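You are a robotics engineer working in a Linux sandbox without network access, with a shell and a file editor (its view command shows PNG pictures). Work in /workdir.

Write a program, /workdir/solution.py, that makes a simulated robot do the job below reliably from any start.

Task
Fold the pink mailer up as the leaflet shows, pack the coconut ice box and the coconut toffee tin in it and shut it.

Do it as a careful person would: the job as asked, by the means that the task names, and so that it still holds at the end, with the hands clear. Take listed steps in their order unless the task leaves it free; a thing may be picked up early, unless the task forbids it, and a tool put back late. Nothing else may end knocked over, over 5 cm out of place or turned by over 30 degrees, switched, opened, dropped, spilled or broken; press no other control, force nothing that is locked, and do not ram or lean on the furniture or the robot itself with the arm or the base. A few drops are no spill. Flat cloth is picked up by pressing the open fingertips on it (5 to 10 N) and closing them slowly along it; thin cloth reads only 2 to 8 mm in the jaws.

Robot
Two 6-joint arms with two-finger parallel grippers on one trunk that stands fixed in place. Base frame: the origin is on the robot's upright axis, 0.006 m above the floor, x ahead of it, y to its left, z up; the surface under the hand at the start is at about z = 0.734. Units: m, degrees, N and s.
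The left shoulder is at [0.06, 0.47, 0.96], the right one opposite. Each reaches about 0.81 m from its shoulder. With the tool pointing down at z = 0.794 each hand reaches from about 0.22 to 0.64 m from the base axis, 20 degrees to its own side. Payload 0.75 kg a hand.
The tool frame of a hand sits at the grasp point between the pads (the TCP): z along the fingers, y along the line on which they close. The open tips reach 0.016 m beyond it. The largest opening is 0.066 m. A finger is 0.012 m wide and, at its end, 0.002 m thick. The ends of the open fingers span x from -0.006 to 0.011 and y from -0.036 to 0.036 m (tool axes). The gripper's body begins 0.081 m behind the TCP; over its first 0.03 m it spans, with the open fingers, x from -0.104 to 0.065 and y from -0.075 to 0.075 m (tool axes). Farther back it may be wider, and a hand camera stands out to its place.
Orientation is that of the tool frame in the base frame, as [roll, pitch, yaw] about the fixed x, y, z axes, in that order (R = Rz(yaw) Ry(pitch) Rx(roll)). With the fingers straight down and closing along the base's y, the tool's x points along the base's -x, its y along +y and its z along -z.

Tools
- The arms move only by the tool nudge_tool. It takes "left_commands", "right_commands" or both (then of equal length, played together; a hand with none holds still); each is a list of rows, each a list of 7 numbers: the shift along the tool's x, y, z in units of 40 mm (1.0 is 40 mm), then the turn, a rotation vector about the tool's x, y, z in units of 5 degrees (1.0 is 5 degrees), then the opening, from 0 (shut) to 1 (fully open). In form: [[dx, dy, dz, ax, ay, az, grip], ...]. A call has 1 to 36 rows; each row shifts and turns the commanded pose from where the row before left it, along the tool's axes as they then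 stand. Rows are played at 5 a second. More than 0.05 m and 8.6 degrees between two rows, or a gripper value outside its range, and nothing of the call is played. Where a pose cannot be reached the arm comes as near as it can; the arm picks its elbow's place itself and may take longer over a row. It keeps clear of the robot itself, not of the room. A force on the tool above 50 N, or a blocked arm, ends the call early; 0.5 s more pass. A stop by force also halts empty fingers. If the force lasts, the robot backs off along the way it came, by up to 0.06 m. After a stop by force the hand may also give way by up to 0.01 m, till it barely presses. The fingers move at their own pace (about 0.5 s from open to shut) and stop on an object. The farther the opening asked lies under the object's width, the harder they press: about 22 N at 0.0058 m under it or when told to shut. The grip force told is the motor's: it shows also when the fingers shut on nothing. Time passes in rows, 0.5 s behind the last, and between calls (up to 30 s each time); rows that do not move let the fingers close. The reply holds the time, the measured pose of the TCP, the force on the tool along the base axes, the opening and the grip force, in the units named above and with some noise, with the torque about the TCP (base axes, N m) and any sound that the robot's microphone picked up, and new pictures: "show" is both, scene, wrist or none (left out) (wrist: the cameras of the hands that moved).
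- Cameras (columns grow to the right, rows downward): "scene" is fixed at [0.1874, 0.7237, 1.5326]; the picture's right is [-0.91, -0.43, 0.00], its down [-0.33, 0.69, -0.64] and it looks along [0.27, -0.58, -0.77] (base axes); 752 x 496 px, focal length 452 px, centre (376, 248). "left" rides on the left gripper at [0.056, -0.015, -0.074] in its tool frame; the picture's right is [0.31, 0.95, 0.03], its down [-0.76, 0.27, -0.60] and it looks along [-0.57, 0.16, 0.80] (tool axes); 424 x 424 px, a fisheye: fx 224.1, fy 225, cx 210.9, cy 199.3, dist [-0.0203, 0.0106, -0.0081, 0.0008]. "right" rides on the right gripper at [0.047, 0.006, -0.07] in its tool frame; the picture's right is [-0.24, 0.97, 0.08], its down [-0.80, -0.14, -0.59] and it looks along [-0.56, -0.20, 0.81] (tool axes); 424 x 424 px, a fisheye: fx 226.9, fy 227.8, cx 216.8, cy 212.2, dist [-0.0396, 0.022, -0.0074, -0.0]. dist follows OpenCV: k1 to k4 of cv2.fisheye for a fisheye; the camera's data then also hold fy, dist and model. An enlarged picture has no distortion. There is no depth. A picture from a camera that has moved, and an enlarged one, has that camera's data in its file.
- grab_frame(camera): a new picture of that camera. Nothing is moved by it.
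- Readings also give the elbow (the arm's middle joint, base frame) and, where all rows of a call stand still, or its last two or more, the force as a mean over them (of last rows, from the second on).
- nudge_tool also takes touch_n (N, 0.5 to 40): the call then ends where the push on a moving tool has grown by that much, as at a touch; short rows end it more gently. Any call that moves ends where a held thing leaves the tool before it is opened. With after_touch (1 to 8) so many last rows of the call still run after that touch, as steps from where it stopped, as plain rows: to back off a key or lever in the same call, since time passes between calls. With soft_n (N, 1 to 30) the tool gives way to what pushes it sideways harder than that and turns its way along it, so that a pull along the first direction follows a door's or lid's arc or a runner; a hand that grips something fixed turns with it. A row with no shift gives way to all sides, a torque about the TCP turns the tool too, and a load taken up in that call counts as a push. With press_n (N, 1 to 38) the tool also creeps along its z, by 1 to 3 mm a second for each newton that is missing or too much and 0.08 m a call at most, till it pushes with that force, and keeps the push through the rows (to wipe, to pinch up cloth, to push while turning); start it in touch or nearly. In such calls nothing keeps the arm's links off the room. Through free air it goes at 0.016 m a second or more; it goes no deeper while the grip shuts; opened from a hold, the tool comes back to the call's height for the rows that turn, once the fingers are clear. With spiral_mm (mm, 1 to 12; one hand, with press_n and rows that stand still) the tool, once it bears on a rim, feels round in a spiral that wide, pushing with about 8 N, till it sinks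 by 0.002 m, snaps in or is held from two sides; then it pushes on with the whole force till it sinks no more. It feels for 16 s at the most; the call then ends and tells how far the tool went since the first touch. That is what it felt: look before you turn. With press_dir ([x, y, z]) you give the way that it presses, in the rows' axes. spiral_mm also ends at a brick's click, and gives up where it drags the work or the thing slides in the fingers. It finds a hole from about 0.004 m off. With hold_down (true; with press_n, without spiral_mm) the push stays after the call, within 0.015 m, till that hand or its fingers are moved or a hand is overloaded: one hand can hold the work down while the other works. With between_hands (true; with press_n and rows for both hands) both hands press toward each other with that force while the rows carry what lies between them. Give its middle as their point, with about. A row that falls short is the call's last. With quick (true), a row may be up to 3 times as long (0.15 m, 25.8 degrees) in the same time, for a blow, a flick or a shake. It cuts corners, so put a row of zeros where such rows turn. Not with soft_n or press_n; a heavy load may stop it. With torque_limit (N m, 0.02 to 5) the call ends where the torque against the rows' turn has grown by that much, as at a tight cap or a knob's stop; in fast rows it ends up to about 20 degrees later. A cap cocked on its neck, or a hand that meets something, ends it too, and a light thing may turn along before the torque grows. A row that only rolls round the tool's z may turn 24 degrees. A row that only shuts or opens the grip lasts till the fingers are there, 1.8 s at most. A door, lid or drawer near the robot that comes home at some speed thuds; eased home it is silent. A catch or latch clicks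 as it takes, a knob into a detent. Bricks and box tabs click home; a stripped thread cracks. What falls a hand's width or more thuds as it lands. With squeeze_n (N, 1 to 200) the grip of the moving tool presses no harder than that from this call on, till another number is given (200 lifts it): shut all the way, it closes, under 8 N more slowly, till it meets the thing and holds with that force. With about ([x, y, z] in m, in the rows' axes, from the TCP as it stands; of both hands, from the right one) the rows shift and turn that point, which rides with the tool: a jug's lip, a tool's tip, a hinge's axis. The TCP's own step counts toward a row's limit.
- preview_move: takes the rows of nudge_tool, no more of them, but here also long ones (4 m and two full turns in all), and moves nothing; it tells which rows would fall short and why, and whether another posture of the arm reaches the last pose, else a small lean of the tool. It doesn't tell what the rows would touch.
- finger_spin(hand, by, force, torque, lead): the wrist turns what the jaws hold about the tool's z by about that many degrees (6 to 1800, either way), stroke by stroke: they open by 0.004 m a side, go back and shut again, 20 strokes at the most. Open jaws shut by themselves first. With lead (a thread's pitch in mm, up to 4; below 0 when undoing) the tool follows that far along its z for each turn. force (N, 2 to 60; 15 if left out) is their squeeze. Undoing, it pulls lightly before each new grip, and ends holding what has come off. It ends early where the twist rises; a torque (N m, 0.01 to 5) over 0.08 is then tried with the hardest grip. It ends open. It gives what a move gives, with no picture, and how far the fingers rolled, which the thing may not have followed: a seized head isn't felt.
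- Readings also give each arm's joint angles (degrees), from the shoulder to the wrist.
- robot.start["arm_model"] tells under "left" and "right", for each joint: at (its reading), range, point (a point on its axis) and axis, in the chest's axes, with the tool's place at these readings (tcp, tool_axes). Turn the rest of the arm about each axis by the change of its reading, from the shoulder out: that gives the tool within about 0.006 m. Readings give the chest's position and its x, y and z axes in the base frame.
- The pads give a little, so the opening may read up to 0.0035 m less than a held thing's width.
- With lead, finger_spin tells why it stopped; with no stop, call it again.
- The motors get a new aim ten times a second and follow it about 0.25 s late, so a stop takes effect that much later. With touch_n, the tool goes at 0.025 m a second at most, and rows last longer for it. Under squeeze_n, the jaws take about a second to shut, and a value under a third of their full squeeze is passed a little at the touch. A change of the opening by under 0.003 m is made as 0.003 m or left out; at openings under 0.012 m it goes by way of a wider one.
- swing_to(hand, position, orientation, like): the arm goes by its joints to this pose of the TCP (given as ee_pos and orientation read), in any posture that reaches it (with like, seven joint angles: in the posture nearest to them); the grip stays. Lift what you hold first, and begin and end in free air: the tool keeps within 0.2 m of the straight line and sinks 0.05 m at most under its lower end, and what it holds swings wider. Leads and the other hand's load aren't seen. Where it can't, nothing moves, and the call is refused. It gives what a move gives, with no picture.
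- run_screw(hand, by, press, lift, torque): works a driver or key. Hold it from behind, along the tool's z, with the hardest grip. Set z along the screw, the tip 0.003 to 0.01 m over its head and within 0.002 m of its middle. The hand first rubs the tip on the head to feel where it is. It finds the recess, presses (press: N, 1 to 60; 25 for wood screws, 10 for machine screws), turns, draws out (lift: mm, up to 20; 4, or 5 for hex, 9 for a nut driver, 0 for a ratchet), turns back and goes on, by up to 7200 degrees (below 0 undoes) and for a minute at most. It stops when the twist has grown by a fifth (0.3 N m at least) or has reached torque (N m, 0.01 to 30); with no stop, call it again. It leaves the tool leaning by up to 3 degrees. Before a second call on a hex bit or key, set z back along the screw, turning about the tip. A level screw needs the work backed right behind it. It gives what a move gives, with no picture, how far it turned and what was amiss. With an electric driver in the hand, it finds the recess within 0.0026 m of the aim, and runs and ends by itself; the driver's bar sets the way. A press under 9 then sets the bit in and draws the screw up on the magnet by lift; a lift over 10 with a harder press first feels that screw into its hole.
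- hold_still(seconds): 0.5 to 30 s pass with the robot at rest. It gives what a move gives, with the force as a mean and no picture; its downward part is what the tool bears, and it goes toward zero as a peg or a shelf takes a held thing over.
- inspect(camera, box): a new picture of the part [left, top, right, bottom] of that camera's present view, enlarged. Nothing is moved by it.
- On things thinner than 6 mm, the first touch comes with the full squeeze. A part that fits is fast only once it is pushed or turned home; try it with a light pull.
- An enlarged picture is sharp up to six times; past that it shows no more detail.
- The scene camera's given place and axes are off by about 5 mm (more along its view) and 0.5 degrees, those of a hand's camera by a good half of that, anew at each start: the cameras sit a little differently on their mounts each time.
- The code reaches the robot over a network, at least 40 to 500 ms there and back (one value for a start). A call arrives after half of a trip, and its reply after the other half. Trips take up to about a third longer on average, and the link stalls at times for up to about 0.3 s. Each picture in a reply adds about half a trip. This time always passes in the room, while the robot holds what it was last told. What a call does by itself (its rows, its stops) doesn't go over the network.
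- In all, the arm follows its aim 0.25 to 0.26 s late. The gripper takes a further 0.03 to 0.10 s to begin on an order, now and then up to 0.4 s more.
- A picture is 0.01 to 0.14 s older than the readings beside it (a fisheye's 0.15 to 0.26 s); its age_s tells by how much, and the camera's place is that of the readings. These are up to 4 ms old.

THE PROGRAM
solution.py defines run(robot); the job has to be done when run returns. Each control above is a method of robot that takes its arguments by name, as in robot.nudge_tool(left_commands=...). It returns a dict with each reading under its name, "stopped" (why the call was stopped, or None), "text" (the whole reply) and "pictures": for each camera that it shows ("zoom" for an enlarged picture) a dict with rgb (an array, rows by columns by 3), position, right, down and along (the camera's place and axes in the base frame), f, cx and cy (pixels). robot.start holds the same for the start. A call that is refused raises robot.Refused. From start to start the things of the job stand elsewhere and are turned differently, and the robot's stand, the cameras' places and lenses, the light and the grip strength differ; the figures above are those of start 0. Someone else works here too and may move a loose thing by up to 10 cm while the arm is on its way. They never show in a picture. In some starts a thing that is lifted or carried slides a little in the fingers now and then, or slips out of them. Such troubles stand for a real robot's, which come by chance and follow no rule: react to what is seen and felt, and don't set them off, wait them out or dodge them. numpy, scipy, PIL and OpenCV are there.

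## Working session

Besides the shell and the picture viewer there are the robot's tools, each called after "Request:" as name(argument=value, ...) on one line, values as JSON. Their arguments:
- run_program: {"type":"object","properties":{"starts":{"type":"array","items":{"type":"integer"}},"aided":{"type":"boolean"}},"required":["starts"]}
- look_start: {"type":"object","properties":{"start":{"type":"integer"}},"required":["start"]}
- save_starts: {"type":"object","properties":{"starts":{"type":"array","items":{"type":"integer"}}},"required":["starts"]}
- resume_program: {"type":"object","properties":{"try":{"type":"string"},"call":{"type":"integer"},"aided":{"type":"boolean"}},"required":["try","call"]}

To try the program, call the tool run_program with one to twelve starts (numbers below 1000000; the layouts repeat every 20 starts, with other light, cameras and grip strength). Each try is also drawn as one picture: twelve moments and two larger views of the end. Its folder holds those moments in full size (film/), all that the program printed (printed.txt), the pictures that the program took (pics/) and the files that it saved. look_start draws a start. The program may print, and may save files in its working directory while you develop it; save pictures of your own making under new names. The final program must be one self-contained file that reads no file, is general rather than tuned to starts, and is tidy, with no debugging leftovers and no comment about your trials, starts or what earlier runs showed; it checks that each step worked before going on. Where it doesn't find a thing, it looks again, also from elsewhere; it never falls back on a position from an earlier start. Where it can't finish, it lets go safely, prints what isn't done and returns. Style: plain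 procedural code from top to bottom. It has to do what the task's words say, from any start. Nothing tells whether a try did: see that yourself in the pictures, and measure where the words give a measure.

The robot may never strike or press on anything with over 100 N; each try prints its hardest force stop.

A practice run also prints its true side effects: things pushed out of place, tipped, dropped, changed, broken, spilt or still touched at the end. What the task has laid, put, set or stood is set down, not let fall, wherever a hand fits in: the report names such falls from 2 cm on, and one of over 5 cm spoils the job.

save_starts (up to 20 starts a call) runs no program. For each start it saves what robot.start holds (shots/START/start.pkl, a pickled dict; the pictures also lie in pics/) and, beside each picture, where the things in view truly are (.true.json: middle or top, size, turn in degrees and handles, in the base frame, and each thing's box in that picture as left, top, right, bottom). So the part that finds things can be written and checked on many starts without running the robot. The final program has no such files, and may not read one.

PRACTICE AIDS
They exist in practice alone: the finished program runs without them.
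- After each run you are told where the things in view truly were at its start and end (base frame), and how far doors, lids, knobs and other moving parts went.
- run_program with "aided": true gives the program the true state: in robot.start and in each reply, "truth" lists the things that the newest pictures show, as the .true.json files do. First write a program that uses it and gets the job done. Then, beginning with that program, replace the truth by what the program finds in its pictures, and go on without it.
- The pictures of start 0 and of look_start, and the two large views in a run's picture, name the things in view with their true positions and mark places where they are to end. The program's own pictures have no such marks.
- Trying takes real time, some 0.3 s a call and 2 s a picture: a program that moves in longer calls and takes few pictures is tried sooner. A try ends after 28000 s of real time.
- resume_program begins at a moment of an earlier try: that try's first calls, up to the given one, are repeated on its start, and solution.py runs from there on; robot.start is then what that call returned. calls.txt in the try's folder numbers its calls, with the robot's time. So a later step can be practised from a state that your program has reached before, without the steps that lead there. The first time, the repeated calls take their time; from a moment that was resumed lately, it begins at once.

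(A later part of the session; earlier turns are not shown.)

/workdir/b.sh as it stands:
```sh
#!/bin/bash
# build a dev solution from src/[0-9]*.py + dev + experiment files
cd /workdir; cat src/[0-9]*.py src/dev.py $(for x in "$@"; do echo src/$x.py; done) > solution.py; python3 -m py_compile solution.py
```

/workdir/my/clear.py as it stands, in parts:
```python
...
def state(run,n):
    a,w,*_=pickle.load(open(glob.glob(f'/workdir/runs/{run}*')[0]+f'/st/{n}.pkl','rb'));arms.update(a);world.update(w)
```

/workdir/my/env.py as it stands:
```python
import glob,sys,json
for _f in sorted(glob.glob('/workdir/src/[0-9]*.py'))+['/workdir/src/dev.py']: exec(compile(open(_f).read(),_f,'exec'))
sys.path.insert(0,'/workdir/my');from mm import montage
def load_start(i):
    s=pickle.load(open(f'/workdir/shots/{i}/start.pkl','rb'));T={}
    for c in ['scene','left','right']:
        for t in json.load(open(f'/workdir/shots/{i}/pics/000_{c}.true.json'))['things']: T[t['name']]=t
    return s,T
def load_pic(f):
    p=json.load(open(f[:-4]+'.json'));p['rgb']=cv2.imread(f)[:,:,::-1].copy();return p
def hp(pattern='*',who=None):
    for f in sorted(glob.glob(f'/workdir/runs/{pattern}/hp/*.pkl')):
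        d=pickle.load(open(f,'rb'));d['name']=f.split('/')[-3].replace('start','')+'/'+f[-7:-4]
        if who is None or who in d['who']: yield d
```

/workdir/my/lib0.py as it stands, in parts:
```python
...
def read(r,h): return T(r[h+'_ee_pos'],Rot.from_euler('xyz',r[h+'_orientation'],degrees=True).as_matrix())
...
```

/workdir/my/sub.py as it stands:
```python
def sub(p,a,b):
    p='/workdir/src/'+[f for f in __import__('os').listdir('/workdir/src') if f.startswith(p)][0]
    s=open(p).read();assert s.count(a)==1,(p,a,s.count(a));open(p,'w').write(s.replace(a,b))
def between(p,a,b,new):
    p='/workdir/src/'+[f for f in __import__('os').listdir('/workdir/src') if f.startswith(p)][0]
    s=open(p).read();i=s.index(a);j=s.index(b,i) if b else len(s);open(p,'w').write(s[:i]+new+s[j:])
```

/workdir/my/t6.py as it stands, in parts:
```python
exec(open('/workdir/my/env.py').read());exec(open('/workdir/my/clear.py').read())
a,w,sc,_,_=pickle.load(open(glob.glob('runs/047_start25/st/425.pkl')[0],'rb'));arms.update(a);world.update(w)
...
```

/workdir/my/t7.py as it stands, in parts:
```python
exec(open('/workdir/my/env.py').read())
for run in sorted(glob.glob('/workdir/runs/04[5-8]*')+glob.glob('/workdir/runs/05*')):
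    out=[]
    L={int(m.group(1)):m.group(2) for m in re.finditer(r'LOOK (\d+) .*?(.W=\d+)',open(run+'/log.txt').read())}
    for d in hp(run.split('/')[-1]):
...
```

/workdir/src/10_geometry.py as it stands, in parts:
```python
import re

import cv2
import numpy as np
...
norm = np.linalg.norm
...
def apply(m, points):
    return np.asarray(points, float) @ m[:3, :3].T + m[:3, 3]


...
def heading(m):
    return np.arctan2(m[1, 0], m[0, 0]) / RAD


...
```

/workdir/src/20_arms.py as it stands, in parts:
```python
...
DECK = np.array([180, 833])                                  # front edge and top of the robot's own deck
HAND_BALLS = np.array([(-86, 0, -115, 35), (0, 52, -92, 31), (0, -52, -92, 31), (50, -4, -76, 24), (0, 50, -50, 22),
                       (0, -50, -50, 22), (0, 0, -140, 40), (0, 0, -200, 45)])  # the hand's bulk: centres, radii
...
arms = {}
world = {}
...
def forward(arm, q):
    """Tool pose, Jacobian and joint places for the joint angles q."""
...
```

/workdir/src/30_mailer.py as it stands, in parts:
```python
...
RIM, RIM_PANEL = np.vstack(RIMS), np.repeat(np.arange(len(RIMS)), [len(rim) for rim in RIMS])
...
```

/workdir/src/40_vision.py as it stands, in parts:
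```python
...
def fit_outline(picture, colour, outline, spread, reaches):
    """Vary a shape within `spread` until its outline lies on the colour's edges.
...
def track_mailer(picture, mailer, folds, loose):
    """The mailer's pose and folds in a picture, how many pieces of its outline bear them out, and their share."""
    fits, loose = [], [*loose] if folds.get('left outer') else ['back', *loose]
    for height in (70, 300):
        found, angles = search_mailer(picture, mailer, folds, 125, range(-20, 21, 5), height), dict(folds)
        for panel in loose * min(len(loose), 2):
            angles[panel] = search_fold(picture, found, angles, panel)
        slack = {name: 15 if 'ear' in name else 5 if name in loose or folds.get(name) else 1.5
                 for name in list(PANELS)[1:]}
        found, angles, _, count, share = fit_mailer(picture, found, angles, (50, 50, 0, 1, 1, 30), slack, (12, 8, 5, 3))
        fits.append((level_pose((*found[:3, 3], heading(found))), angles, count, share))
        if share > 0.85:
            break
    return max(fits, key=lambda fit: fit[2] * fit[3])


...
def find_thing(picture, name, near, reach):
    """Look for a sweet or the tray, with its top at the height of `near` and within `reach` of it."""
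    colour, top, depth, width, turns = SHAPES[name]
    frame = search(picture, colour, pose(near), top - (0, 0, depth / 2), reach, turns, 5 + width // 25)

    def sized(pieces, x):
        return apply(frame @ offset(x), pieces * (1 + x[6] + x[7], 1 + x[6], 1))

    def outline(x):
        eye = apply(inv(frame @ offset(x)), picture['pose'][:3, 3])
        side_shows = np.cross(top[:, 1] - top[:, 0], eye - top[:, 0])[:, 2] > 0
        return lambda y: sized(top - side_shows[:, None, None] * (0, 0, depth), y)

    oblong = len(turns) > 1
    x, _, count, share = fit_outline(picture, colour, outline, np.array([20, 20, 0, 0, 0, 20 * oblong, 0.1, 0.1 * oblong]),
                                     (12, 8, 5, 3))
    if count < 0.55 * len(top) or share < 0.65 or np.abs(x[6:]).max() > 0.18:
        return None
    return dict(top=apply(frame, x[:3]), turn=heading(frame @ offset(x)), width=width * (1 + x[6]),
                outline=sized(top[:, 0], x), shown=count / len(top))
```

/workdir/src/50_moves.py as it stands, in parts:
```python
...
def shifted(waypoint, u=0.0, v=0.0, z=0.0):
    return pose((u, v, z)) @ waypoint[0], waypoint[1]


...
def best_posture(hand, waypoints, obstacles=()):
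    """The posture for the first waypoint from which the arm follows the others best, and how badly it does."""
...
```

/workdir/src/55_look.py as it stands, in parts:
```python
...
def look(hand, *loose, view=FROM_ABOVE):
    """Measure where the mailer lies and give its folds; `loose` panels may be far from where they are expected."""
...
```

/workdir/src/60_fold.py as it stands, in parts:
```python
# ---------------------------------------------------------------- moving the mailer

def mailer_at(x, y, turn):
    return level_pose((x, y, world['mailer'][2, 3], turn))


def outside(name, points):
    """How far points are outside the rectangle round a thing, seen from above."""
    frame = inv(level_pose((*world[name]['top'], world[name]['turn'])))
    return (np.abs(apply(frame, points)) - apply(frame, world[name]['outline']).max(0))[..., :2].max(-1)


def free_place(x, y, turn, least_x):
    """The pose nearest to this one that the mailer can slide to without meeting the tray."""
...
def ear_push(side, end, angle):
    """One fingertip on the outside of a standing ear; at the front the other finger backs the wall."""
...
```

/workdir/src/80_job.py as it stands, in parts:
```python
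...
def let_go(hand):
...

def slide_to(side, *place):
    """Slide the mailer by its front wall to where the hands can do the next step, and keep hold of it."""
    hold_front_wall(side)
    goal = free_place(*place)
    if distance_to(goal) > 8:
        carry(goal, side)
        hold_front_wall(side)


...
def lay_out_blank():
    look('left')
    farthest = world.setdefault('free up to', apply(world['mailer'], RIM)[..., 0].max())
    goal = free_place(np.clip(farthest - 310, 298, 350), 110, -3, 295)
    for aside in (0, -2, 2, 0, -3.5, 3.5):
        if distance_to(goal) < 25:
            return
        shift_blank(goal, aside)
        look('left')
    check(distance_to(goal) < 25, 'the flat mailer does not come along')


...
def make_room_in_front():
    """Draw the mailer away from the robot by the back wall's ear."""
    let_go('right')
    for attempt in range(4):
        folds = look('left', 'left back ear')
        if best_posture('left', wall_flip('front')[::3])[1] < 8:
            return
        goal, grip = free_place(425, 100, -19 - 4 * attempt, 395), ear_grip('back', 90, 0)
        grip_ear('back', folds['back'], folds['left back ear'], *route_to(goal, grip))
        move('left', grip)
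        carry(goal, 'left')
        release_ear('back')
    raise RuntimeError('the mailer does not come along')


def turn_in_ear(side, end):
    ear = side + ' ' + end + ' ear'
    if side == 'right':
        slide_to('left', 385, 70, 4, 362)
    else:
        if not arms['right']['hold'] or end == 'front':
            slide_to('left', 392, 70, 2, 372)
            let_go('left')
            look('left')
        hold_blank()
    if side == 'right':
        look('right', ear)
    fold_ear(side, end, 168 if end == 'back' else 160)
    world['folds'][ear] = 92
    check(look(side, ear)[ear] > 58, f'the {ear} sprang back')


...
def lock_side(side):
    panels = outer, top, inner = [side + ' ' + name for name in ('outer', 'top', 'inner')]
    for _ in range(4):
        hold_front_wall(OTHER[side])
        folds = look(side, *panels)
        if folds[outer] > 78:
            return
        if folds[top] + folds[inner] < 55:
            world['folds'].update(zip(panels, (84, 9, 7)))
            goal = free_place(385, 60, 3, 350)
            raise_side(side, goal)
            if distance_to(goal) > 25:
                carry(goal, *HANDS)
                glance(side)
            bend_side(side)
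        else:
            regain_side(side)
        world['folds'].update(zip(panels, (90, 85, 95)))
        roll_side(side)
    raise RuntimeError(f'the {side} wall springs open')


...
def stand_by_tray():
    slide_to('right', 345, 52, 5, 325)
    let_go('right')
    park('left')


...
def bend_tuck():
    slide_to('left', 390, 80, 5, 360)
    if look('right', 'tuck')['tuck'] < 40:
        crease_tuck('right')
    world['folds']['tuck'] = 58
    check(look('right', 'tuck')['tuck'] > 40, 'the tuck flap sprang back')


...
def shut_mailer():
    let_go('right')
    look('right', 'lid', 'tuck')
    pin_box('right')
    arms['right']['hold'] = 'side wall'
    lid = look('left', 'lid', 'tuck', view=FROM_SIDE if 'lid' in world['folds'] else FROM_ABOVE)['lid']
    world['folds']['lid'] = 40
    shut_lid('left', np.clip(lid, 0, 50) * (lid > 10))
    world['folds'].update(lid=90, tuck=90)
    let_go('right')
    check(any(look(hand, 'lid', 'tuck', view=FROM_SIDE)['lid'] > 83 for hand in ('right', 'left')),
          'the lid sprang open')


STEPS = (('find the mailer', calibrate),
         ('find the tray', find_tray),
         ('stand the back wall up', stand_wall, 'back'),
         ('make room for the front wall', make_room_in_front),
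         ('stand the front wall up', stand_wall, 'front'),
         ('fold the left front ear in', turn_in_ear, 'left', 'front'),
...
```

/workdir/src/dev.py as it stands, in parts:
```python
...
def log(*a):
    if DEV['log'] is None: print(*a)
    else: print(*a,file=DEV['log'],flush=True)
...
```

```bash
cd /workdir; python3 - <<'E'
exec(open('/workdir/my/sub.py').read())
sub('80',"['lid'] > 83 for","['lid'] > 75 for")
sub('10','''import re

import cv2''','''"""Fold the pink mailer, pack the coconut ice box and the coconut toffee tin in it, and shut it.

Both hand cameras first look at the flat mailer from many postures, which places it and corrects the arms'
readings. From then on a model of its panels is fitted to the pink outline before and after every step. One
hand holds the mailer while the other folds; each crease is folded so far over that it springs back square.
STEPS, at the end, lists the job in order.
"""
import re

import cv2''')
sub('40',"""        for panel in loose * min(len(loose), 2):
""","""        for panel in loose + loose if len(loose) > 1 else loose:        # twice, as they hang on each other
""")
sub('40',"""    x, _, count, share = fit_outline(picture, colour, outline, np.array([20, 20, 0, 0, 0, 20 * oblong, 0.1, 0.1 * oblong]),
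                                     (12, 8, 5, 3))
""","""    spread = np.array([20, 20, 0, 0, 0, 20 * oblong, 0.1, 0.1 * oblong])
    x, _, count, share = fit_outline(picture, colour, outline, spread, (12, 8, 5, 3))
""")
sub('60','''# ---------------------------------------------------------------- moving the mailer

''','''# ---------------------------------------------------------------- moving the mailer

# Where the mailer is brought for each part of the job, so that the arms reach it well: x, y, turn and least x.
FOR_BACK_WALL = (350, 110, -3, 295)
FOR_FRONT_WALL = (425, 100, -19, 395)
FOR_LEFT_EARS = (392, 70, 2, 372)
FOR_RIGHT_EARS = (385, 70, 4, 362)
FOR_SIDES = (385, 60, 3, 350)
FOR_PACKING = (345, 52, 5, 325)
FOR_SHUTTING = (390, 80, 5, 360)


''')
sub('80',"""    farthest = world.setdefault('free up to', apply(world['mailer'], RIM)[..., 0].max())
    goal = free_place(np.clip(farthest - 310, 298, 350), 110, -3, 295)
""","""    x, y, turn, least_x = FOR_BACK_WALL
    farthest = world.setdefault('free up to', apply(world['mailer'], RIM)[..., 0].max())    # the leaflet is beyond
    goal = free_place(np.clip(farthest - 310, least_x + 3, x), y, turn, least_x)
""")
sub('80',"""    let_go('right')
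    for attempt in range(4):
        folds = look('left', 'left back ear')""","""    x, y, turn, least_x = FOR_FRONT_WALL
    let_go('right')
    for attempt in range(4):
        folds = look('left', 'left back ear')""")
sub('80',"free_place(425, 100, -19 - 4 * attempt, 395)","free_place(x, y, turn - 4 * attempt, least_x)")
sub('80',"slide_to('left', 385, 70, 4, 362)","slide_to('left', FOR_RIGHT_EARS)")
sub('80',"slide_to('left', 392, 70, 2, 372)","slide_to('left', FOR_LEFT_EARS)")
sub('80',"free_place(385, 60, 3, 350)","free_place(*FOR_SIDES)")
sub('80',"slide_to('right', 345, 52, 5, 325)","slide_to('right', FOR_PACKING)")
sub('80',"slide_to('left', 390, 80, 5, 360)","slide_to('left', FOR_SHUTTING)")
sub('80',"def slide_to(side, *place):","def slide_to(side, place):")
E
cat src/[0-9]*.py | awk 'length>120' ; ./b.sh; python3 -m pyflakes <(cat src/[0-9]*.py) 2>&1 | head
```

```text
python3.13: No module named pyflakes
```

Request:
run_program(starts=[45,47,48,49,50,51], aided=true)

```text
start 45: the program ran to its end; ended at 934 s after 549 calls; force stops 0; side effects: none; picture: runs/052_start45/film.png
truly, at the start (base frame, m): pink mailer middle [0.321, 0.121, 0.733], turned -90.0 degrees; coconut ice box middle [0.491, -0.234, 0.745], turned 20.0 degrees; pink mailer inside top [0.325, 0.121, 0.735], turned -90.0 degrees; coconut toffee tin middle [0.456, -0.139, 0.745], turned -170.0 degrees; black sweets tray middle [0.487, -0.172, 0.738], turned -167.0 degrees; pink mailer right inner wall middle [0.32, -0.063, 0.733], turned to 0.0 degrees (shut 90.0, open 0.0); pink mailer right wall top middle [0.32, -0.029, 0.733], turned to 0.0 degrees (shut 90.0, open 0.0); pink mailer right outer wall middle [0.32, 0.006, 0.733], turned to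 -0.0 degrees (shut 90.0, open 0.0); pink mailer right back ear middle [0.407, 0.016, 0.733], turned to 0.0 degrees (shut 90.0, open 0.0); pink mailer right lid wing middle [0.495, 0.025, 0.733], turned to 0.0 degrees (shut 90.0, open 0.0); pink mailer right front ear middle [0.233, 0.017, 0.733], turned to -0.0 degrees (shut 90.0, open 0.0); pink mailer front wall middle [0.233, 0.122, 0.733], turned to 0.0 degrees (shut 90.0, open 0.0); pink mailer back wall middle [0.409, 0.121, 0.733], turned to -0.0 degrees (shut 90.0, open 0.0); pink mailer left outer wall middle [0.321, 0.236, 0.733], turned to -0.0 degrees (shut 90.0, open 0.0); pink mailer left front ear middle [0.235, 0.227, 0.733], turned to -0.0 degrees (shut 90.0, open 0.0); pink mailer left back ear middle [0.408, 0.226, 0.733], turned to 0.0 degrees (shut 90.0, open 0.0)
truly, at the end (base frame, m): pink mailer middle [0.387, 0.082, 0.733], turned -85.0 degrees; coconut ice box middle [0.388, 0.112, 0.744], turned -174.0 degrees; pink mailer inside top [0.391, 0.083, 0.735], turned -85.0 degrees; coconut toffee tin middle [0.389, 0.052, 0.744], turned 96.0 degrees; pink mailer left wall top middle [0.38, 0.162, 0.796], turned to 91.4 degrees (shut 90.0, open 0.0); pink mailer left outer wall middle [0.38, 0.166, 0.765], turned to 89.6 degrees (shut 90.0, open 0.0); pink mailer left lid wing middle [0.382, 0.154, 0.771], turned to 90.5 degrees (shut 90.0, open 0.0); pink mailer left inner wall middle [0.38, 0.158, 0.765], turned to 87.9 degrees (shut 90.0, open 0.0)
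truly, parts that move: pink mailer right inner wall turns from 90 (shut) to 0 (open) degrees: 0 at the start, 0 to 111.2 on the way, 87.9 at the end; pink mailer right wall top turns from 90 (shut) to 0 (open) degrees: 0 at the start, -0.1 to 99.1 on the way, 91.5 at the end; pink mailer right outer wall turns from 90 (shut) to 0 (open) degrees: -0 at the start, -6.1 to 90.5 on the way, 89.6 at the end; pink mailer right back ear turns from 90 (shut) to 0 (open) degrees: 0 at the start, -32.2 to 158.2 on the way, 89.5 at the end; pink mailer right lid wing turns from 90 (shut) to 0 (open) degrees: 0 at the start, -11.7 to 151.3 on the way, 89 at the end; pink mailer right front ear turns from 90 (shut) to 0 (open) degrees: -0 at the start, -31.8 to 162.7 on the way, 89.5 at the end; pink mailer front wall turns from 90 (shut) to 0 (open) degrees: 0 at the start, 0 to 149.4 on the way, 89.3 at the end; pink mailer back wall turns from 90 (shut) to 0 (open) degrees: -0 at the start, -0.2 to 149.1 on the way, 91.1 at the end
The mailer is folded, packed and shut.

start 47: the program ran to its end; ended at 1053 s after 546 calls; force stops 0; side effects: none; picture: runs/052_start47/film.png
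truly, at the start (base frame, m): pink mailer middle [0.362, 0.169, 0.746], turned -92.0 degrees; coconut ice box middle [0.444, -0.171, 0.757], turned -141.0 degrees; pink mailer inside top [0.366, 0.168, 0.747], turned -92.0 degrees; coconut toffee tin middle [0.485, -0.241, 0.757], turned -122.0 degrees; pink mailer front wall middle [0.275, 0.172, 0.746], turned to 0.0 degrees (shut 90.0, open 0.0); pink mailer right outer wall middle [0.358, 0.054, 0.746], turned to -0.0 degrees (shut 90.0, open 0.0); pink mailer right front ear middle [0.271, 0.067, 0.746], turned to -0.0 degrees (shut 90.0, open 0.0); pink mailer right wall top middle [0.356, 0.019, 0.746], turned to 0.0 degrees (shut 90.0, open 0.0); pink mailer back wall middle [0.45, 0.165, 0.746], turned to -0.0 degrees (shut 90.0, open 0.0); pink mailer right back ear middle [0.445, 0.06, 0.746], turned to 0.0 degrees (shut 90.0, open 0.0); pink mailer left front ear middle [0.28, 0.277, 0.746], turned to -0.0 degrees (shut 90.0, open 0.0); pink mailer left outer wall middle [0.367, 0.283, 0.746], turned to -0.0 degrees (shut 90.0, open 0.0); pink mailer right inner wall middle [0.355, -0.015, 0.746], turned to 0.0 degrees (shut 90.0, open 0.0); pink mailer left back ear middle [0.453, 0.27, 0.746], turned to 0.0 degrees (shut 90.0, open 0.0); pink mailer left wall top middle [0.368, 0.318, 0.746], turned to 0.0 degrees (shut 90.0, open 0.0); pink mailer lid middle [0.536, 0.162, 0.746], turned to -0.0 degrees (shut 90.0, open 0.0)
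truly, at the end (base frame, m): pink mailer middle [0.391, 0.075, 0.746], turned -85.0 degrees; coconut ice box middle [0.389, 0.105, 0.756], turned 8.0 degrees; pink mailer inside top [0.395, 0.075, 0.747], turned -85.0 degrees; coconut toffee tin middle [0.395, 0.042, 0.756], turned -95.0 degrees; pink mailer left wall top middle [0.384, 0.155, 0.809], turned to 92.6 degrees (shut 90.0, open 0.0); pink mailer left outer wall middle [0.384, 0.158, 0.777], turned to 89.6 degrees (shut 90.0, open 0.0); pink mailer left lid wing middle [0.386, 0.146, 0.783], turned to 90.2 degrees (shut 90.0, open 0.0); black sweets tray middle [0.449, -0.218, 0.75], turned 27.0 degrees; pink mailer left inner wall middle [0.385, 0.151, 0.777], turned to 86.7 degrees (shut 90.0, open 0.0)
truly, parts that move: pink mailer front wall turns from 90 (shut) to 0 (open) degrees: 0 at the start, 0 to 148 on the way, 89.4 at the end; pink mailer right outer wall turns from 90 (shut) to 0 (open) degrees: -0 at the start, -7.7 to 90.5 on the way, 89.6 at the end; pink mailer right front ear turns from 90 (shut) to 0 (open) degrees: -0 at the start, -27.6 to 163.4 on the way, 89.5 at the end; pink mailer right wall top turns from 90 (shut) to 0 (open) degrees: 0 at the start, -0.1 to 98.7 on the way, 92.1 at the end; pink mailer back wall turns from 90 (shut) to 0 (open) degrees: -0 at the start, -0.2 to 146.2 on the way, 91 at the end; pink mailer right back ear turns from 90 (shut) to 0 (open) degrees: 0 at the start, -23.2 to 157.6 on the way, 89.5 at the end; pink mailer left front ear turns from 90 (shut) to 0 (open) degrees: -0 at the start, -38.6 to 160.5 on the way, 89.5 at the end; pink mailer left outer wall turns from 90 (shut) to 0 (open) degrees: -0 at the start, -0 to 90.4 on the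 way, 89.6 at the end
The mailer is folded, packed and shut.

start 48: the program ran to its end; ended at 549 s after 310 calls; force stops 0; side effects: none; picture: runs/052_start48/film.png
truly, at the start (base frame, m): pink mailer middle [0.352, 0.136, 0.734], turned -121.0 degrees; coconut ice box middle [0.358, -0.223, 0.747], turned 90.0 degrees; pink mailer inside top [0.355, 0.134, 0.736], turned -121.0 degrees; coconut toffee tin middle [0.429, -0.244, 0.746], turned 128.0 degrees; pink mailer left outer wall middle [0.412, 0.234, 0.734], turned to -0.0 degrees (shut 90.0, open 0.0); pink mailer back wall middle [0.427, 0.09, 0.734], turned to -0.0 degrees (shut 90.0, open 0.0); pink mailer left back ear middle [0.481, 0.181, 0.734], turned to 0.0 degrees (shut 90.0, open 0.0); pink mailer front wall middle [0.277, 0.182, 0.734], turned to 0.0 degrees (shut 90.0, open 0.0); pink mailer left wall top middle [0.43, 0.264, 0.734], turned to 0.0 degrees (shut 90.0, open 0.0); pink mailer left front ear middle [0.333, 0.271, 0.734], turned to -0.0 degrees (shut 90.0, open 0.0); pink mailer left inner wall middle [0.448, 0.293, 0.734], turned to 0.0 degrees (shut 90.0, open 0.0); pink mailer right outer wall middle [0.292, 0.038, 0.734], turned to -0.0 degrees (shut 90.0, open 0.0); pink mailer right back ear middle [0.371, 0.001, 0.734], turned to 0.0 degrees (shut 90.0, open 0.0); black sweets tray middle [0.399, -0.221, 0.739], turned 74.0 degrees; pink mailer right inner wall middle [0.256, -0.021, 0.734], turned to 0.0 degrees (shut 90.0, open 0.0); pink mailer lid middle [0.501, 0.045, 0.734], turned to -0.0 degrees (shut 90.0, open 0.0)
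truly, at the end (base frame, m): pink mailer middle [0.392, 0.098, 0.734], turned -87.0 degrees; coconut ice box middle [0.358, -0.223, 0.747], turned 90.0 degrees; pink mailer inside top [0.396, 0.098, 0.736], turned -87.0 degrees; coconut toffee tin middle [0.429, -0.244, 0.746], turned 128.0 degrees; pink mailer left lid wing middle [0.463, 0.197, 0.851], turned to 0.0 degrees (shut 90.0, open 0.0); pink mailer left inner wall middle [0.384, 0.282, 0.735], turned to -0.0 degrees (shut 90.0, open 0.0); pink mailer tuck flap middle [0.48, 0.102, 0.933], turned to -0.0 degrees (shut 90.0, open 0.0); pink mailer left wall top middle [0.386, 0.248, 0.734], turned to 0.1 degrees (shut 90.0, open 0.0); pink mailer left front ear middle [0.33, 0.2, 0.764], turned to -0.6 degrees (shut 90.0, open 0.0); pink mailer left back ear middle [0.449, 0.206, 0.764], turned to -0.2 degrees (shut 90.0, open 0.0); black sweets tray middle [0.399, -0.221, 0.739], turned 74.0 degrees; pink mailer left outer wall middle [0.387, 0.213, 0.734], turned to 0.1 degrees (shut 90.0, open 0.0); pink mailer lid middle [0.467, 0.101, 0.851], turned to 0.4 degrees (shut 90.0, open 0.0)
truly, parts that move: pink mailer left outer wall turns from 90 (shut) to 0 (open) degrees: -0 at the start, -0 to 1.1 on the way, 0.1 at the end; pink mailer back wall turns from 90 (shut) to 0 (open) degrees: -0 at the start, -0.2 to 145.3 on the way, 80.9 at the end; pink mailer left back ear turns from 90 (shut) to 0 (open) degrees: 0 at the start, -36.3 to 87.7 on the way, -0.2 at the end; pink mailer front wall turns from 90 (shut) to 0 (open) degrees: 0 at the start, 0 to 146.6 on the way, 87.3 at the end; pink mailer left wall top turns from 90 (shut) to 0 (open) degrees: 0 at the start, -0.1 to 0.1 on the way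, 0.1 at the end; pink mailer left front ear turns from 90 (shut) to 0 (open) degrees: -0 at the start, -36 to 89.2 on the way, -0.6 at the end; pink mailer left inner wall turns from 90 (shut) to 0 (open) degrees: 0 at the start, -0.1 to 0 on the way, -0 at the end; pink mailer right outer wall turns from 90 (shut) to 0 (open) degrees: -0 at the start, -4 to 0.2 on the way, -0 at the end
Trouble at "fold the left front ear in": the left arm cannot swing there: it found no way there; nothing moved.
Trouble at "fold the left front ear in": the left arm cannot swing there: it found no way there; nothing moved.
Trouble at "fold the left front ear in": the left arm cannot swing there: it found no way there; nothing moved.
Trouble at "fold the left front ear in": the left arm cannot swing there: it found no way there; nothing moved.
Not done: fold the left front ear in; fold the left back ear in; fold the right front ear in; fold the right back ear in; straighten the back wall; fold the right walls; press the right walls home; fold the left walls; press the left walls home; set the mailer ready for packing; pack the coconut ice box; pack the coconut toffee tin; fold the tuck flap; fold the right wing in; fold the left wing in; shut the lid.

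start 49: the program ran to its end; ended at 971 s after 558 calls; force stops 0; side effects: none; picture: runs/052_start49/film.png
truly, at the start (base frame, m): pink mailer middle [0.362, 0.153, 0.746], turned -83.0 degrees; coconut ice box middle [0.469, -0.195, 0.758], turned -132.0 degrees; pink mailer inside top [0.366, 0.153, 0.747], turned -83.0 degrees; coconut toffee tin middle [0.411, -0.145, 0.758], turned -154.0 degrees; black sweets tray middle [0.441, -0.159, 0.75], turned -154.0 degrees; pink mailer right inner wall middle [0.384, -0.03, 0.746], turned to 0.0 degrees (shut 90.0, open 0.0); pink mailer right wall top middle [0.38, 0.004, 0.746], turned to 0.0 degrees (shut 90.0, open 0.0); pink mailer front wall middle [0.275, 0.142, 0.746], turned to 0.0 degrees (shut 90.0, open 0.0); pink mailer right front ear middle [0.289, 0.038, 0.746], turned to -0.0 degrees (shut 90.0, open 0.0); pink mailer right outer wall middle [0.376, 0.038, 0.746], turned to -0.0 degrees (shut 90.0, open 0.0); pink mailer left front ear middle [0.264, 0.247, 0.746], turned to -0.0 degrees (shut 90.0, open 0.0); pink mailer left outer wall middle [0.349, 0.267, 0.746], turned to -0.0 degrees (shut 90.0, open 0.0); pink mailer back wall middle [0.45, 0.163, 0.746], turned to -0.0 degrees (shut 90.0, open 0.0); pink mailer left wall top middle [0.345, 0.301, 0.746], turned to 0.0 degrees (shut 90.0, open 0.0); pink mailer right back ear middle [0.461, 0.058, 0.746], turned to 0.0 degrees (shut 90.0, open 0.0); pink mailer left back ear middle [0.436, 0.267, 0.746], turned to 0.0 degrees (shut 90.0, open 0.0)
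truly, at the end (base frame, m): pink mailer middle [0.397, 0.081, 0.746], turned -87.0 degrees; coconut ice box middle [0.399, 0.11, 0.758], turned 7.0 degrees; pink mailer inside top [0.401, 0.081, 0.747], turned -87.0 degrees; coconut toffee tin middle [0.397, 0.048, 0.757], turned 110.0 degrees; pink mailer left wall top middle [0.392, 0.161, 0.809], turned to 91.1 degrees (shut 90.0, open 0.0); pink mailer left outer wall middle [0.392, 0.165, 0.778], turned to 89.6 degrees (shut 90.0, open 0.0); pink mailer left lid wing middle [0.394, 0.153, 0.783], turned to 89.0 degrees (shut 90.0, open 0.0); black sweets tray middle [0.442, -0.161, 0.75], turned -155.0 degrees
truly, parts that move: pink mailer right inner wall turns from 90 (shut) to 0 (open) degrees: 0 at the start, -0.1 to 114 on the way, 88.2 at the end; pink mailer right wall top turns from 90 (shut) to 0 (open) degrees: 0 at the start, -0.1 to 98.9 on the way, 91.1 at the end; pink mailer front wall turns from 90 (shut) to 0 (open) degrees: 0 at the start, 0 to 148 on the way, 89.3 at the end; pink mailer right front ear turns from 90 (shut) to 0 (open) degrees: -0 at the start, -27.3 to 160.5 on the way, 89.5 at the end; pink mailer right outer wall turns from 90 (shut) to 0 (open) degrees: -0 at the start, -9.8 to 90.4 on the way, 89.6 at the end; pink mailer left front ear turns from 90 (shut) to 0 (open) degrees: -0 at the start, -38.3 to 160 on the way, 89.5 at the end; pink mailer left outer wall turns from 90 (shut) to 0 (open) degrees: -0 at the start, -0 to 90.4 on the way, 89.6 at the end; pink mailer back wall turns from 90 (shut) to 0 (open) degrees: -0 at the start, -0.2 to 146.1 on the way, 91 at the end
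The mailer is folded, packed and shut.

start 50: the program ran to its end; ended at 951 s after 545 calls; force stops 0; side effects: none; picture: runs/052_start50/film.png
truly, at the start (base frame, m): pink mailer middle [0.334, 0.07, 0.745], turned -112.0 degrees; coconut ice box middle [0.259, -0.34, 0.758], turned -92.0 degrees; pink mailer inside top [0.338, 0.068, 0.747], turned -112.0 degrees; coconut toffee tin middle [0.336, -0.372, 0.758], turned 118.0 degrees; black sweets tray middle [0.304, -0.346, 0.75], turned 64.0 degrees; pink mailer front wall middle [0.253, 0.102, 0.745], turned to 0.0 degrees (shut 90.0, open 0.0); pink mailer right front ear middle [0.215, 0.005, 0.745], turned to -0.0 degrees (shut 90.0, open 0.0); pink mailer right outer wall middle [0.291, -0.037, 0.745], turned to -0.0 degrees (shut 90.0, open 0.0); pink mailer right wall top middle [0.278, -0.069, 0.745], turned to 0.0 degrees (shut 90.0, open 0.0); pink mailer back wall middle [0.416, 0.037, 0.745], turned to -0.0 degrees (shut 90.0, open 0.0); pink mailer right back ear middle [0.375, -0.06, 0.745], turned to 0.0 degrees (shut 90.0, open 0.0); pink mailer left front ear middle [0.293, 0.199, 0.745], turned to -0.0 degrees (shut 90.0, open 0.0); pink mailer right inner wall middle [0.266, -0.101, 0.745], turned to 0.0 degrees (shut 90.0, open 0.0); pink mailer left outer wall middle [0.377, 0.176, 0.745], turned to -0.0 degrees (shut 90.0, open 0.0); pink mailer left back ear middle [0.454, 0.135, 0.745], turned to 0.0 degrees (shut 90.0, open 0.0); pink mailer left wall top middle [0.39, 0.209, 0.745], turned to 0.0 degrees (shut 90.0, open 0.0)
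truly, at the end (base frame, m): pink mailer middle [0.396, 0.087, 0.745], turned -84.0 degrees; coconut ice box middle [0.393, 0.119, 0.757], turned 10.0 degrees; pink mailer inside top [0.4, 0.087, 0.747], turned -84.0 degrees; coconut toffee tin middle [0.398, 0.053, 0.757], turned 24.0 degrees; black sweets tray middle [0.304, -0.346, 0.75], turned 65.0 degrees; pink mailer left wall top middle [0.387, 0.166, 0.808], turned to 90.1 degrees (shut 90.0, open 0.0); pink mailer left outer wall middle [0.387, 0.17, 0.777], turned to 89.6 degrees (shut 90.0, open 0.0); pink mailer left lid wing middle [0.389, 0.159, 0.783], turned to 89.5 degrees (shut 90.0, open 0.0); pink mailer left inner wall middle [0.388, 0.163, 0.777], turned to 89.2 degrees (shut 90.0, open 0.0)
truly, parts that move: pink mailer front wall turns from 90 (shut) to 0 (open) degrees: 0 at the start, 0 to 147.3 on the way, 89.3 at the end; pink mailer right front ear turns from 90 (shut) to 0 (open) degrees: -0 at the start, -25.5 to 162 on the way, 89.5 at the end; pink mailer right outer wall turns from 90 (shut) to 0 (open) degrees: -0 at the start, -6.9 to 90.4 on the way, 89.6 at the end; pink mailer right wall top turns from 90 (shut) to 0 (open) degrees: 0 at the start, -0.1 to 98.9 on the way, 90.6 at the end; pink mailer back wall turns from 90 (shut) to 0 (open) degrees: -0 at the start, -0.2 to 146.7 on the way, 91 at the end; pink mailer right back ear turns from 90 (shut) to 0 (open) degrees: 0 at the start, -24.7 to 157.2 on the way, 89.5 at the end; pink mailer left front ear turns from 90 (shut) to 0 (open) degrees: -0 at the start, -37.5 to 159.4 on the way, 89.5 at the end; pink mailer right inner wall turns from 90 (shut) to 0 (open) degrees: 0 at the start, 0 to 115.5 on the way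, 88.8 at the end
The mailer is folded, packed and shut.

start 51: the program ran to its end; ended at 1111 s after 543 calls; force stops 0; side effects: none; picture: runs/052_start51/film.png
truly, at the start (base frame, m): pink mailer middle [0.398, 0.296, 0.748], turned -49.0 degrees; coconut ice box middle [0.517, -0.139, 0.76], turned 135.0 degrees; pink mailer inside top [0.401, 0.298, 0.749], turned -49.0 degrees; coconut toffee tin middle [0.466, -0.18, 0.759], turned -48.0 degrees; black sweets tray middle [0.49, -0.161, 0.752], turned -42.0 degrees; pink mailer left outer wall middle [0.322, 0.382, 0.748], turned to -0.0 degrees (shut 90.0, open 0.0); pink mailer right front ear middle [0.401, 0.16, 0.748], turned to -0.0 degrees (shut 90.0, open 0.0); pink mailer front wall middle [0.332, 0.238, 0.748], turned to 0.0 degrees (shut 90.0, open 0.0); pink mailer back wall middle [0.464, 0.353, 0.748], turned to -0.0 degrees (shut 90.0, open 0.0); pink mailer left front ear middle [0.263, 0.318, 0.748], turned to -0.0 degrees (shut 90.0, open 0.0); pink mailer left back ear middle [0.394, 0.432, 0.748], turned to 0.0 degrees (shut 90.0, open 0.0); pink mailer left wall top middle [0.299, 0.409, 0.748], turned to 0.0 degrees (shut 90.0, open 0.0); pink mailer right outer wall middle [0.473, 0.209, 0.748], turned to -0.0 degrees (shut 90.0, open 0.0); pink mailer left inner wall middle [0.277, 0.435, 0.748], turned to 0.0 degrees (shut 90.0, open 0.0); pink mailer right back ear middle [0.532, 0.273, 0.748], turned to 0.0 degrees (shut 90.0, open 0.0); pink mailer right inner wall middle [0.518, 0.157, 0.748], turned to 0.0 degrees (shut 90.0, open 0.0)
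truly, at the end (base frame, m): pink mailer middle [0.4, 0.084, 0.748], turned -85.0 degrees; coconut ice box middle [0.401, 0.118, 0.759], turned 9.0 degrees; pink mailer inside top [0.404, 0.084, 0.749], turned -85.0 degrees; coconut toffee tin middle [0.405, 0.055, 0.758], turned -140.0 degrees; pink mailer left wall top middle [0.392, 0.164, 0.811], turned to 91.2 degrees (shut 90.0, open 0.0); pink mailer left outer wall middle [0.392, 0.167, 0.779], turned to 89.6 degrees (shut 90.0, open 0.0); pink mailer left lid wing middle [0.394, 0.155, 0.785], turned to 91.9 degrees (shut 90.0, open 0.0)
truly, parts that move: pink mailer left outer wall turns from 90 (shut) to 0 (open) degrees: -0 at the start, -0 to 90.4 on the way, 89.6 at the end; pink mailer right front ear turns from 90 (shut) to 0 (open) degrees: -0 at the start, -27.8 to 161.8 on the way, 89.5 at the end; pink mailer front wall turns from 90 (shut) to 0 (open) degrees: 0 at the start, 0 to 148.4 on the way, 89.4 at the end; pink mailer back wall turns from 90 (shut) to 0 (open) degrees: -0 at the start, -0.1 to 147.4 on the way, 91 at the end; pink mailer left front ear turns from 90 (shut) to 0 (open) degrees: -0 at the start, -39.4 to 161.1 on the way, 89.5 at the end; pink mailer left back ear turns from 90 (shut) to 0 (open) degrees: 0 at the start, -37.4 to 157.2 on the way, 89.5 at the end; pink mailer left wall top turns from 90 (shut) to 0 (open) degrees: 0 at the start, 0 to 98.7 on the way, 91.2 at the end; pink mailer right outer wall turns from 90 (shut) to 0 (open) degrees: -0 at the start, -10.8 to 90.4 on the way, 89.6 at the end
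The mailer is folded, packed and shut.
```

```bash
cd /workdir; ./S 052; J=1 K=1 ./T 48 165 235 052; grep -n "cal " runs/052_start48/log.txt
```

```text
== 052_start45 ['0.76'] {} roll 12 looks 46 0 ice 5.2 28.3 1 tin 0.3 -32.3  
== 052_start47 ['0.86'] {} roll 11 looks 48 2 ice 1.9 30.2 3 tin -0.6 -34.2  
== 052_start48 ['0.9'] {'fold_ear': 0, 'raise_side': 0, 'fold_wing': 0, 'crease_tuck': 0, 'shut_lid': 0, 'grip_sweet': 0, 'lower_sweet': 0, 'square_back_wall': 0, 'seat_side': 0} roll 0 looks 24 0 ice None tin None back=81 LBE=-36 LO=0 RBE=-9 RO=-2 RT=2 LFE=-1 RFE=-10 lid=0
   TROUBLE 186 RuntimeError('the left arm cannot swing there: it found no way there; nothing moved') ['turn_in_ear', 'fold_ear', 'approach', 'swing']
   TROUBLE 218 RuntimeError('the left arm cannot swing there: it found no way there; nothing moved') ['turn_in_ear', 'fold_ear', 'approach', 'swing']
   TROUBLE 250 RuntimeError('the left arm cannot swing there: it found no way there; nothing moved') ['turn_in_ear', 'fold_ear', 'approach', 'swing']
   TROUBLE 283 RuntimeError('the left arm cannot swing there: it found no way there; nothing moved') ['turn_in_ear', 'fold_ear', 'approach', 'swing']
== 052_start49 ['0.66'] {'shift_blank': 3} roll 11 looks 48 1 ice 6.9 28.8 3 tin -2.6 -35.2  
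== 052_start50 ['0.69'] {} roll 10 looks 48 3 ice 3.6 32.1 5 tin -0. -34.4  
== 052_start51 ['0.75'] {} roll 11 looks 46 0 ice 5.6 29.7 3 tin 2.3 -31.8  
167 grip_front_wall l [-56 56 75] e[0 0 -1] F[-2 2 1] w49.8 [30 29 104 33 50 70]
168 grip_front_wall l [-56 38 45] e[1 0 -1] F[-7 3 7] w2.3 [33 33 104 36 45 68]
169 unpin_blank r [0 -140 23] e[1 0 -1] F[2 5 -5] w55.1 [44 41 92 50 34 -94]
170 unpin_blank r [0 -220 93] e[1 0 0] F[3 5 -2] w66.1 [39 23 110 49 38 -97]
171 carry l [-97 -2 45] e[1 0 1] F[5 -1 -3] w2.3 [43 25 120 52 24 79]
172 release_front_wall l [-56 143 123] e[2 -1 0] F[3 -3 -2] w65.7 [27 5 131 39 37 80]
  T175 @391,97,2
LOOK 175 [392.2 95.3 2.5] moved [0.2 1.3 0.5] off [0.1 0.9 0.8] 221 0.96 back=84
177 pin_blank r [0 -140 19] e[-1 0 1] F[-3 -3 3] w55.5 [42 42 91 50 36 -96]
178 pin_blank r [0 -140 3] e[0 2 3] F[-5 -3 4] w55.5 [42 45 90 51 35 -98]
179 pin_blank r [-6 -144 -6] e[5 5 12] F[4 4 14] w55.5 [42 45 90 52 35 -99]
  T182  back=83
LOOK 182 [391.5 95.5 2.6] moved [-0.7 0.2 0.1] off [0.4 1. 0.9] 220 0.96 back=84
TROUBLE 186 RuntimeError('the left arm cannot swing there: it found no way there; nothing moved') ['turn_in_ear', 'fold_ear', 'approach', 'swing']
188 withdraw l [-2 170 142] e[-1 1 -1] F[0 0 -3] w65.7 [8 12 139 -94 -56 8]
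189 withdraw l [-15 225 173] e[0 1 1] F[2 0 -4] w65.7 [-4 3 141 -108 -63 15]
190 withdraw l [-15 225 220] e[0 1 0] F[-1 0 -4] w65.7 [-4 -5 138 -113 -66 27]
193 withdraw r [-1 -140 8] e[0 2 2] F[2 2 -3] w65.7 [42 44 90 51 36 -98]
194 withdraw r [0 -175 63] e[0 0 0] F[4 4 -4] w65.7 [38 34 96 47 40 -96]
195 withdraw r [0 -175 193] e[1 -2 -2] F[-1 0 -3] w65.7 [38 22 90 36 55 -79]
STEP 5 at 197 fold the left front ear in
LOOK 200 [393.2 96. 3.3] moved [1.7 0.6 0.7] off [0.1 0.6 0.6] 233 0.98 back=83
202 grip_front_wall l [-56 56 75] e[-2 2 -1] F[-4 3 2] w49.8 [41 18 124 46 27 84]
203 grip_front_wall l [-56 38 45] e[0 -1 -1] F[-1 2 2] w2.3 [43 25 121 54 23 78]
204 release_front_wall l [-56 143 123] e[2 -1 -1] F[4 -3 -2] w66.1 [28 4 132 39 37 81]
  T207 @393,98,3
LOOK 207 [394.2 96.1 3.8] moved [1. 0.1 0.6] off [0.1 0.7 1.2] 231 0.97 back=82
209 pin_blank r [0 -140 19] e[2 0 1] F[-4 -4 2] w55.5 [41 43 89 48 37 -95]
210 pin_blank r [0 -140 3] e[0 1 3] F[-4 -4 4] w55.5 [41 45 88 50 36 -97]
211 pin_blank r [-6 -144 -6] e[6 5 12] F[5 2 10] w55.5 [41 45 88 50 36 -97]
LOOK 214 [394.6 96.2 3.8] moved [0.3 0.1 0.] off [0.4 0.8 1.2] 225 0.97 back=82
TROUBLE 218 RuntimeError('the left arm cannot swing there: it found no way there; nothing moved') ['turn_in_ear', 'fold_ear', 'approach', 'swing']
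220 withdraw l [-1 167 143] e[0 0 -1] F[-1 1 -4] w66.1 [9 12 139 -92 -56 8]
221 withdraw l [-14 222 174] e[2 0 -1] F[5 -1 -3] w66.1 [-4 3 142 -105 -62 14]
222 withdraw l [-14 222 220] e[0 1 -2] F[0 -2 -4] w66.1 [-4 -5 140 -112 -65 26]
225 withdraw r [-1 -140 8] e[-1 1 1] F[0 1 -3] w65.7 [41 45 89 50 37 -96]
226 withdraw r [0 -175 63] e[0 0 0] F[4 4 -2] w65.7 [37 35 95 47 41 -96]
227 withdraw r [0 -175 193] e[1 -1 0] F[0 -1 -3] w65.7 [37 22 88 35 56 -79]
STEP 5 at 229 fold the left front ear in
  T232 @396,98,3
LOOK 232 [397.2 96.6 3.8] moved [2.7 0.4 -0.1] off [0.1 1.2 1.1] 237 0.99 back=82
234 grip_front_wall l [-56 56 75] e[-1 3 0] F[-3 3 2] w49.8 [40 18 123 45 27 86]
235 grip_front_wall l [-56 38 45] e[-1 0 0] F[-1 2 2] w2.3 [43 25 120 51 23 81]
3:  cal 9 [-2.4  0.  -0.8  6.7  1.6  1.8] [-0.4 -1.   4.7 -0.3  0.2  0.2]
4:  cal 9 [ 0.3  0.1  0.2 -1.1 -0.6  4.7] [-0.2  0.2  0.4 -0.2  0.1  0.1]
```

```bash
cd /workdir; cat > my/t8.py <<'E'
exec(open('/workdir/my/env.py').read());exec(open('/workdir/my/clear.py').read())
for run in sorted(glob.glob('/workdir/runs/04[78]*')+glob.glob('/workdir/runs/05[12]*')):
    t=open(run+'/log.txt').read();i=t.index('STEP 5');j=min(x for x in (t.find('fold_ear',i),t.find('TROUBLE',i)) if x>0)
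    n=int(re.findall(r'LOOK (\d+)',t[i:j])[-1]);state(run.split('/')[-1],n)
    sweep=[ear_push('left','front',a) for a in np.linspace(-30,160,12)];start=shifted(sweep[0],u=-28)
    q,w=best_posture('left',[shifted(start,v=70,z=30),*sweep[::4]]);a=arms['left']
    tool,_,p=forward(a,q-a['zero']);c=np.vstack([apply(tool,HAND_BALLS[:,:3]),p[4]+np.outer((0.2,0.4),p[2]-p[4])]);sp=norm(np.maximum(c[:,::2]-DECK,0),axis=1)-[*HAND_BALLS[:,3],40,40]
    print(run[-11:],world['mailer'][:3,3].round(),round(heading(world['mailer'])),(q-a['zero']).round(),round(w,1),a['zero'][[0,3,5]],sp.argmin(),round(sp.min()))
print(a['limits'].T)
E
python3 my/t8.py; sed -n 180,192p runs/052_start48/calls.txt
```

```text
047_start25 [394. 144. 731.] 3 [  -8.   23.  150.   81.   58. -168.] 0.0 [ 0.5 -1.2 -2.3] 2 20
047_start27 [388. 126. 743.] 2 [  -3.   19.  150.   85.   55. -167.] 0.0 [-0.1 -2.5 -1.2] 2 25
047_start28 [393.  95. 732.] 2 [  8.  23. 150. -95. -56.   8.] 0.0 [-2.4  6.7  1.9] 5 1
047_start29 [375. 180. 743.] 2 [ -19.   19.  151.   70.   58. -163.] 3.3 [ 0.6 -2.2 -5.9] 5 17
047_start30 [395.  72. 743.] 3 [  11.   20.  149.   98.   55. -166.] 0.0 [ 1.  -0.5 -1. ] 2 27
047_start32 [393. 112. 736.] 2 [  1.  22. 149. -94. -54.   7.] 0.0 [-0.4  0.8  4. ] 2 18
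048_start33 [392.  70. 745.] 3 [  14.   19.  149.   94.   53. -165.] 0.0 [-1.2  2.9 -1.2] 5 16
048_start35 [397.  79. 740.] 3 [  10.   20.  149.   95.   55. -170.] 0.0 [0.1 0.5 2.2] 2 24
048_start36 [392.  86. 742.] 2 [   6.   20.  149.   97.   55. -164.] 0.0 [ 1.4 -4.2 -2.8] 2 34
048_start37 [394.  71. 747.] 3 [  13.   19.  148.   94.   52. -171.] 0.0 [-0.7  1.8  5.9] 2 21
048_start38 [398.  70. 731.] 3 [  13.   24.  147.   96.   53. -165.] 0.0 [-1.2  2.6 -4. ] 2 18
048_start39 [394.  70. 747.] 2 [  11.   19.  149.   99.   53. -166.] 0.0 [ 1.  -3.3  0.6] 2 34
051_start40 [387.  71. 734.] 3 [ 11.  22. 150. -78. -52.   8.] 0.0 [ 1.5 -2.8  1.5] 2 16
051_start41 [394.  71. 739.] 2 [  10.   21.  149.  100.   53. -165.] 0.0 [ 1.5 -3.3 -2.2] 2 31
051_start42 [394.  71. 744.] 3 [  10.   19.  149.  100.   55. -165.] 0.0 [ 1.7 -3.9 -0.8] 2 34
051_start43 [379. 167. 736.] 3 [ -14.   21.  151.   72.   56. -171.] 4.6 [-0.   0.6 -0. ] 2 6
051_start44 [380. 134. 738.] 2 [  -5.   21.  152.   80.   57. -171.] 1.8 [-0.   1.8 -0. ] 5 9
051_start46 [374. 206. 745.] 2 [ -26.   19.  149.   59.   63. -169.] 1.3 [0.7 0.9 1.7] 5 9
052_start45 [394. 143. 730.] 2 [  -8.   23.  149.   81.   58. -168.] 0.0 [ 0.5 -1.2 -2.3] 2 21
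052_start47 [388. 117. 743.] 2 [  -0.   19.  150.   87.   55. -167.] 0.0 [-0.1 -2.5 -0.9] 2 25
052_start48 [392.  95. 733.] 2 [  8.  23. 150. -94. -56.   8.] 0.0 [-2.4  6.7  1.8] 5 -1
052_start49 [394. 175. 743.] 3 [ -16.   20.  148.   73.   58. -161.] 0.0 [ 0.6 -2.2 -6.1] 2 30
052_start50 [393.  70. 743.] 3 [  11.   20.  149.   98.   55. -165.] 0.0 [ 1.  -0.5 -1.2] 2 28
052_start51 [382. 128. 745.] 3 [  -4.   18.  153.   85.   54. -169.] 0.0 [ 0.7 -1.7  0. ] 2 17
[[-175. -104.    2. -175. -105. -175.]
 [ 175.   70.  178.  175.  126.  175.]]
180 342.9 s swing_to
181 344.1 s hold_still
182 344.4 s grab_frame
183 346.5 s swing_to
184 349.2 s swing_to
185 350.9 s swing_to
186 352.2 s swing_to
187 352.7 s inspect
188 353.9 s nudge_tool
189 356.4 s nudge_tool
190 358.4 s nudge_tool
191 359.9 s swing_to
192 364.0 s swing_to
```

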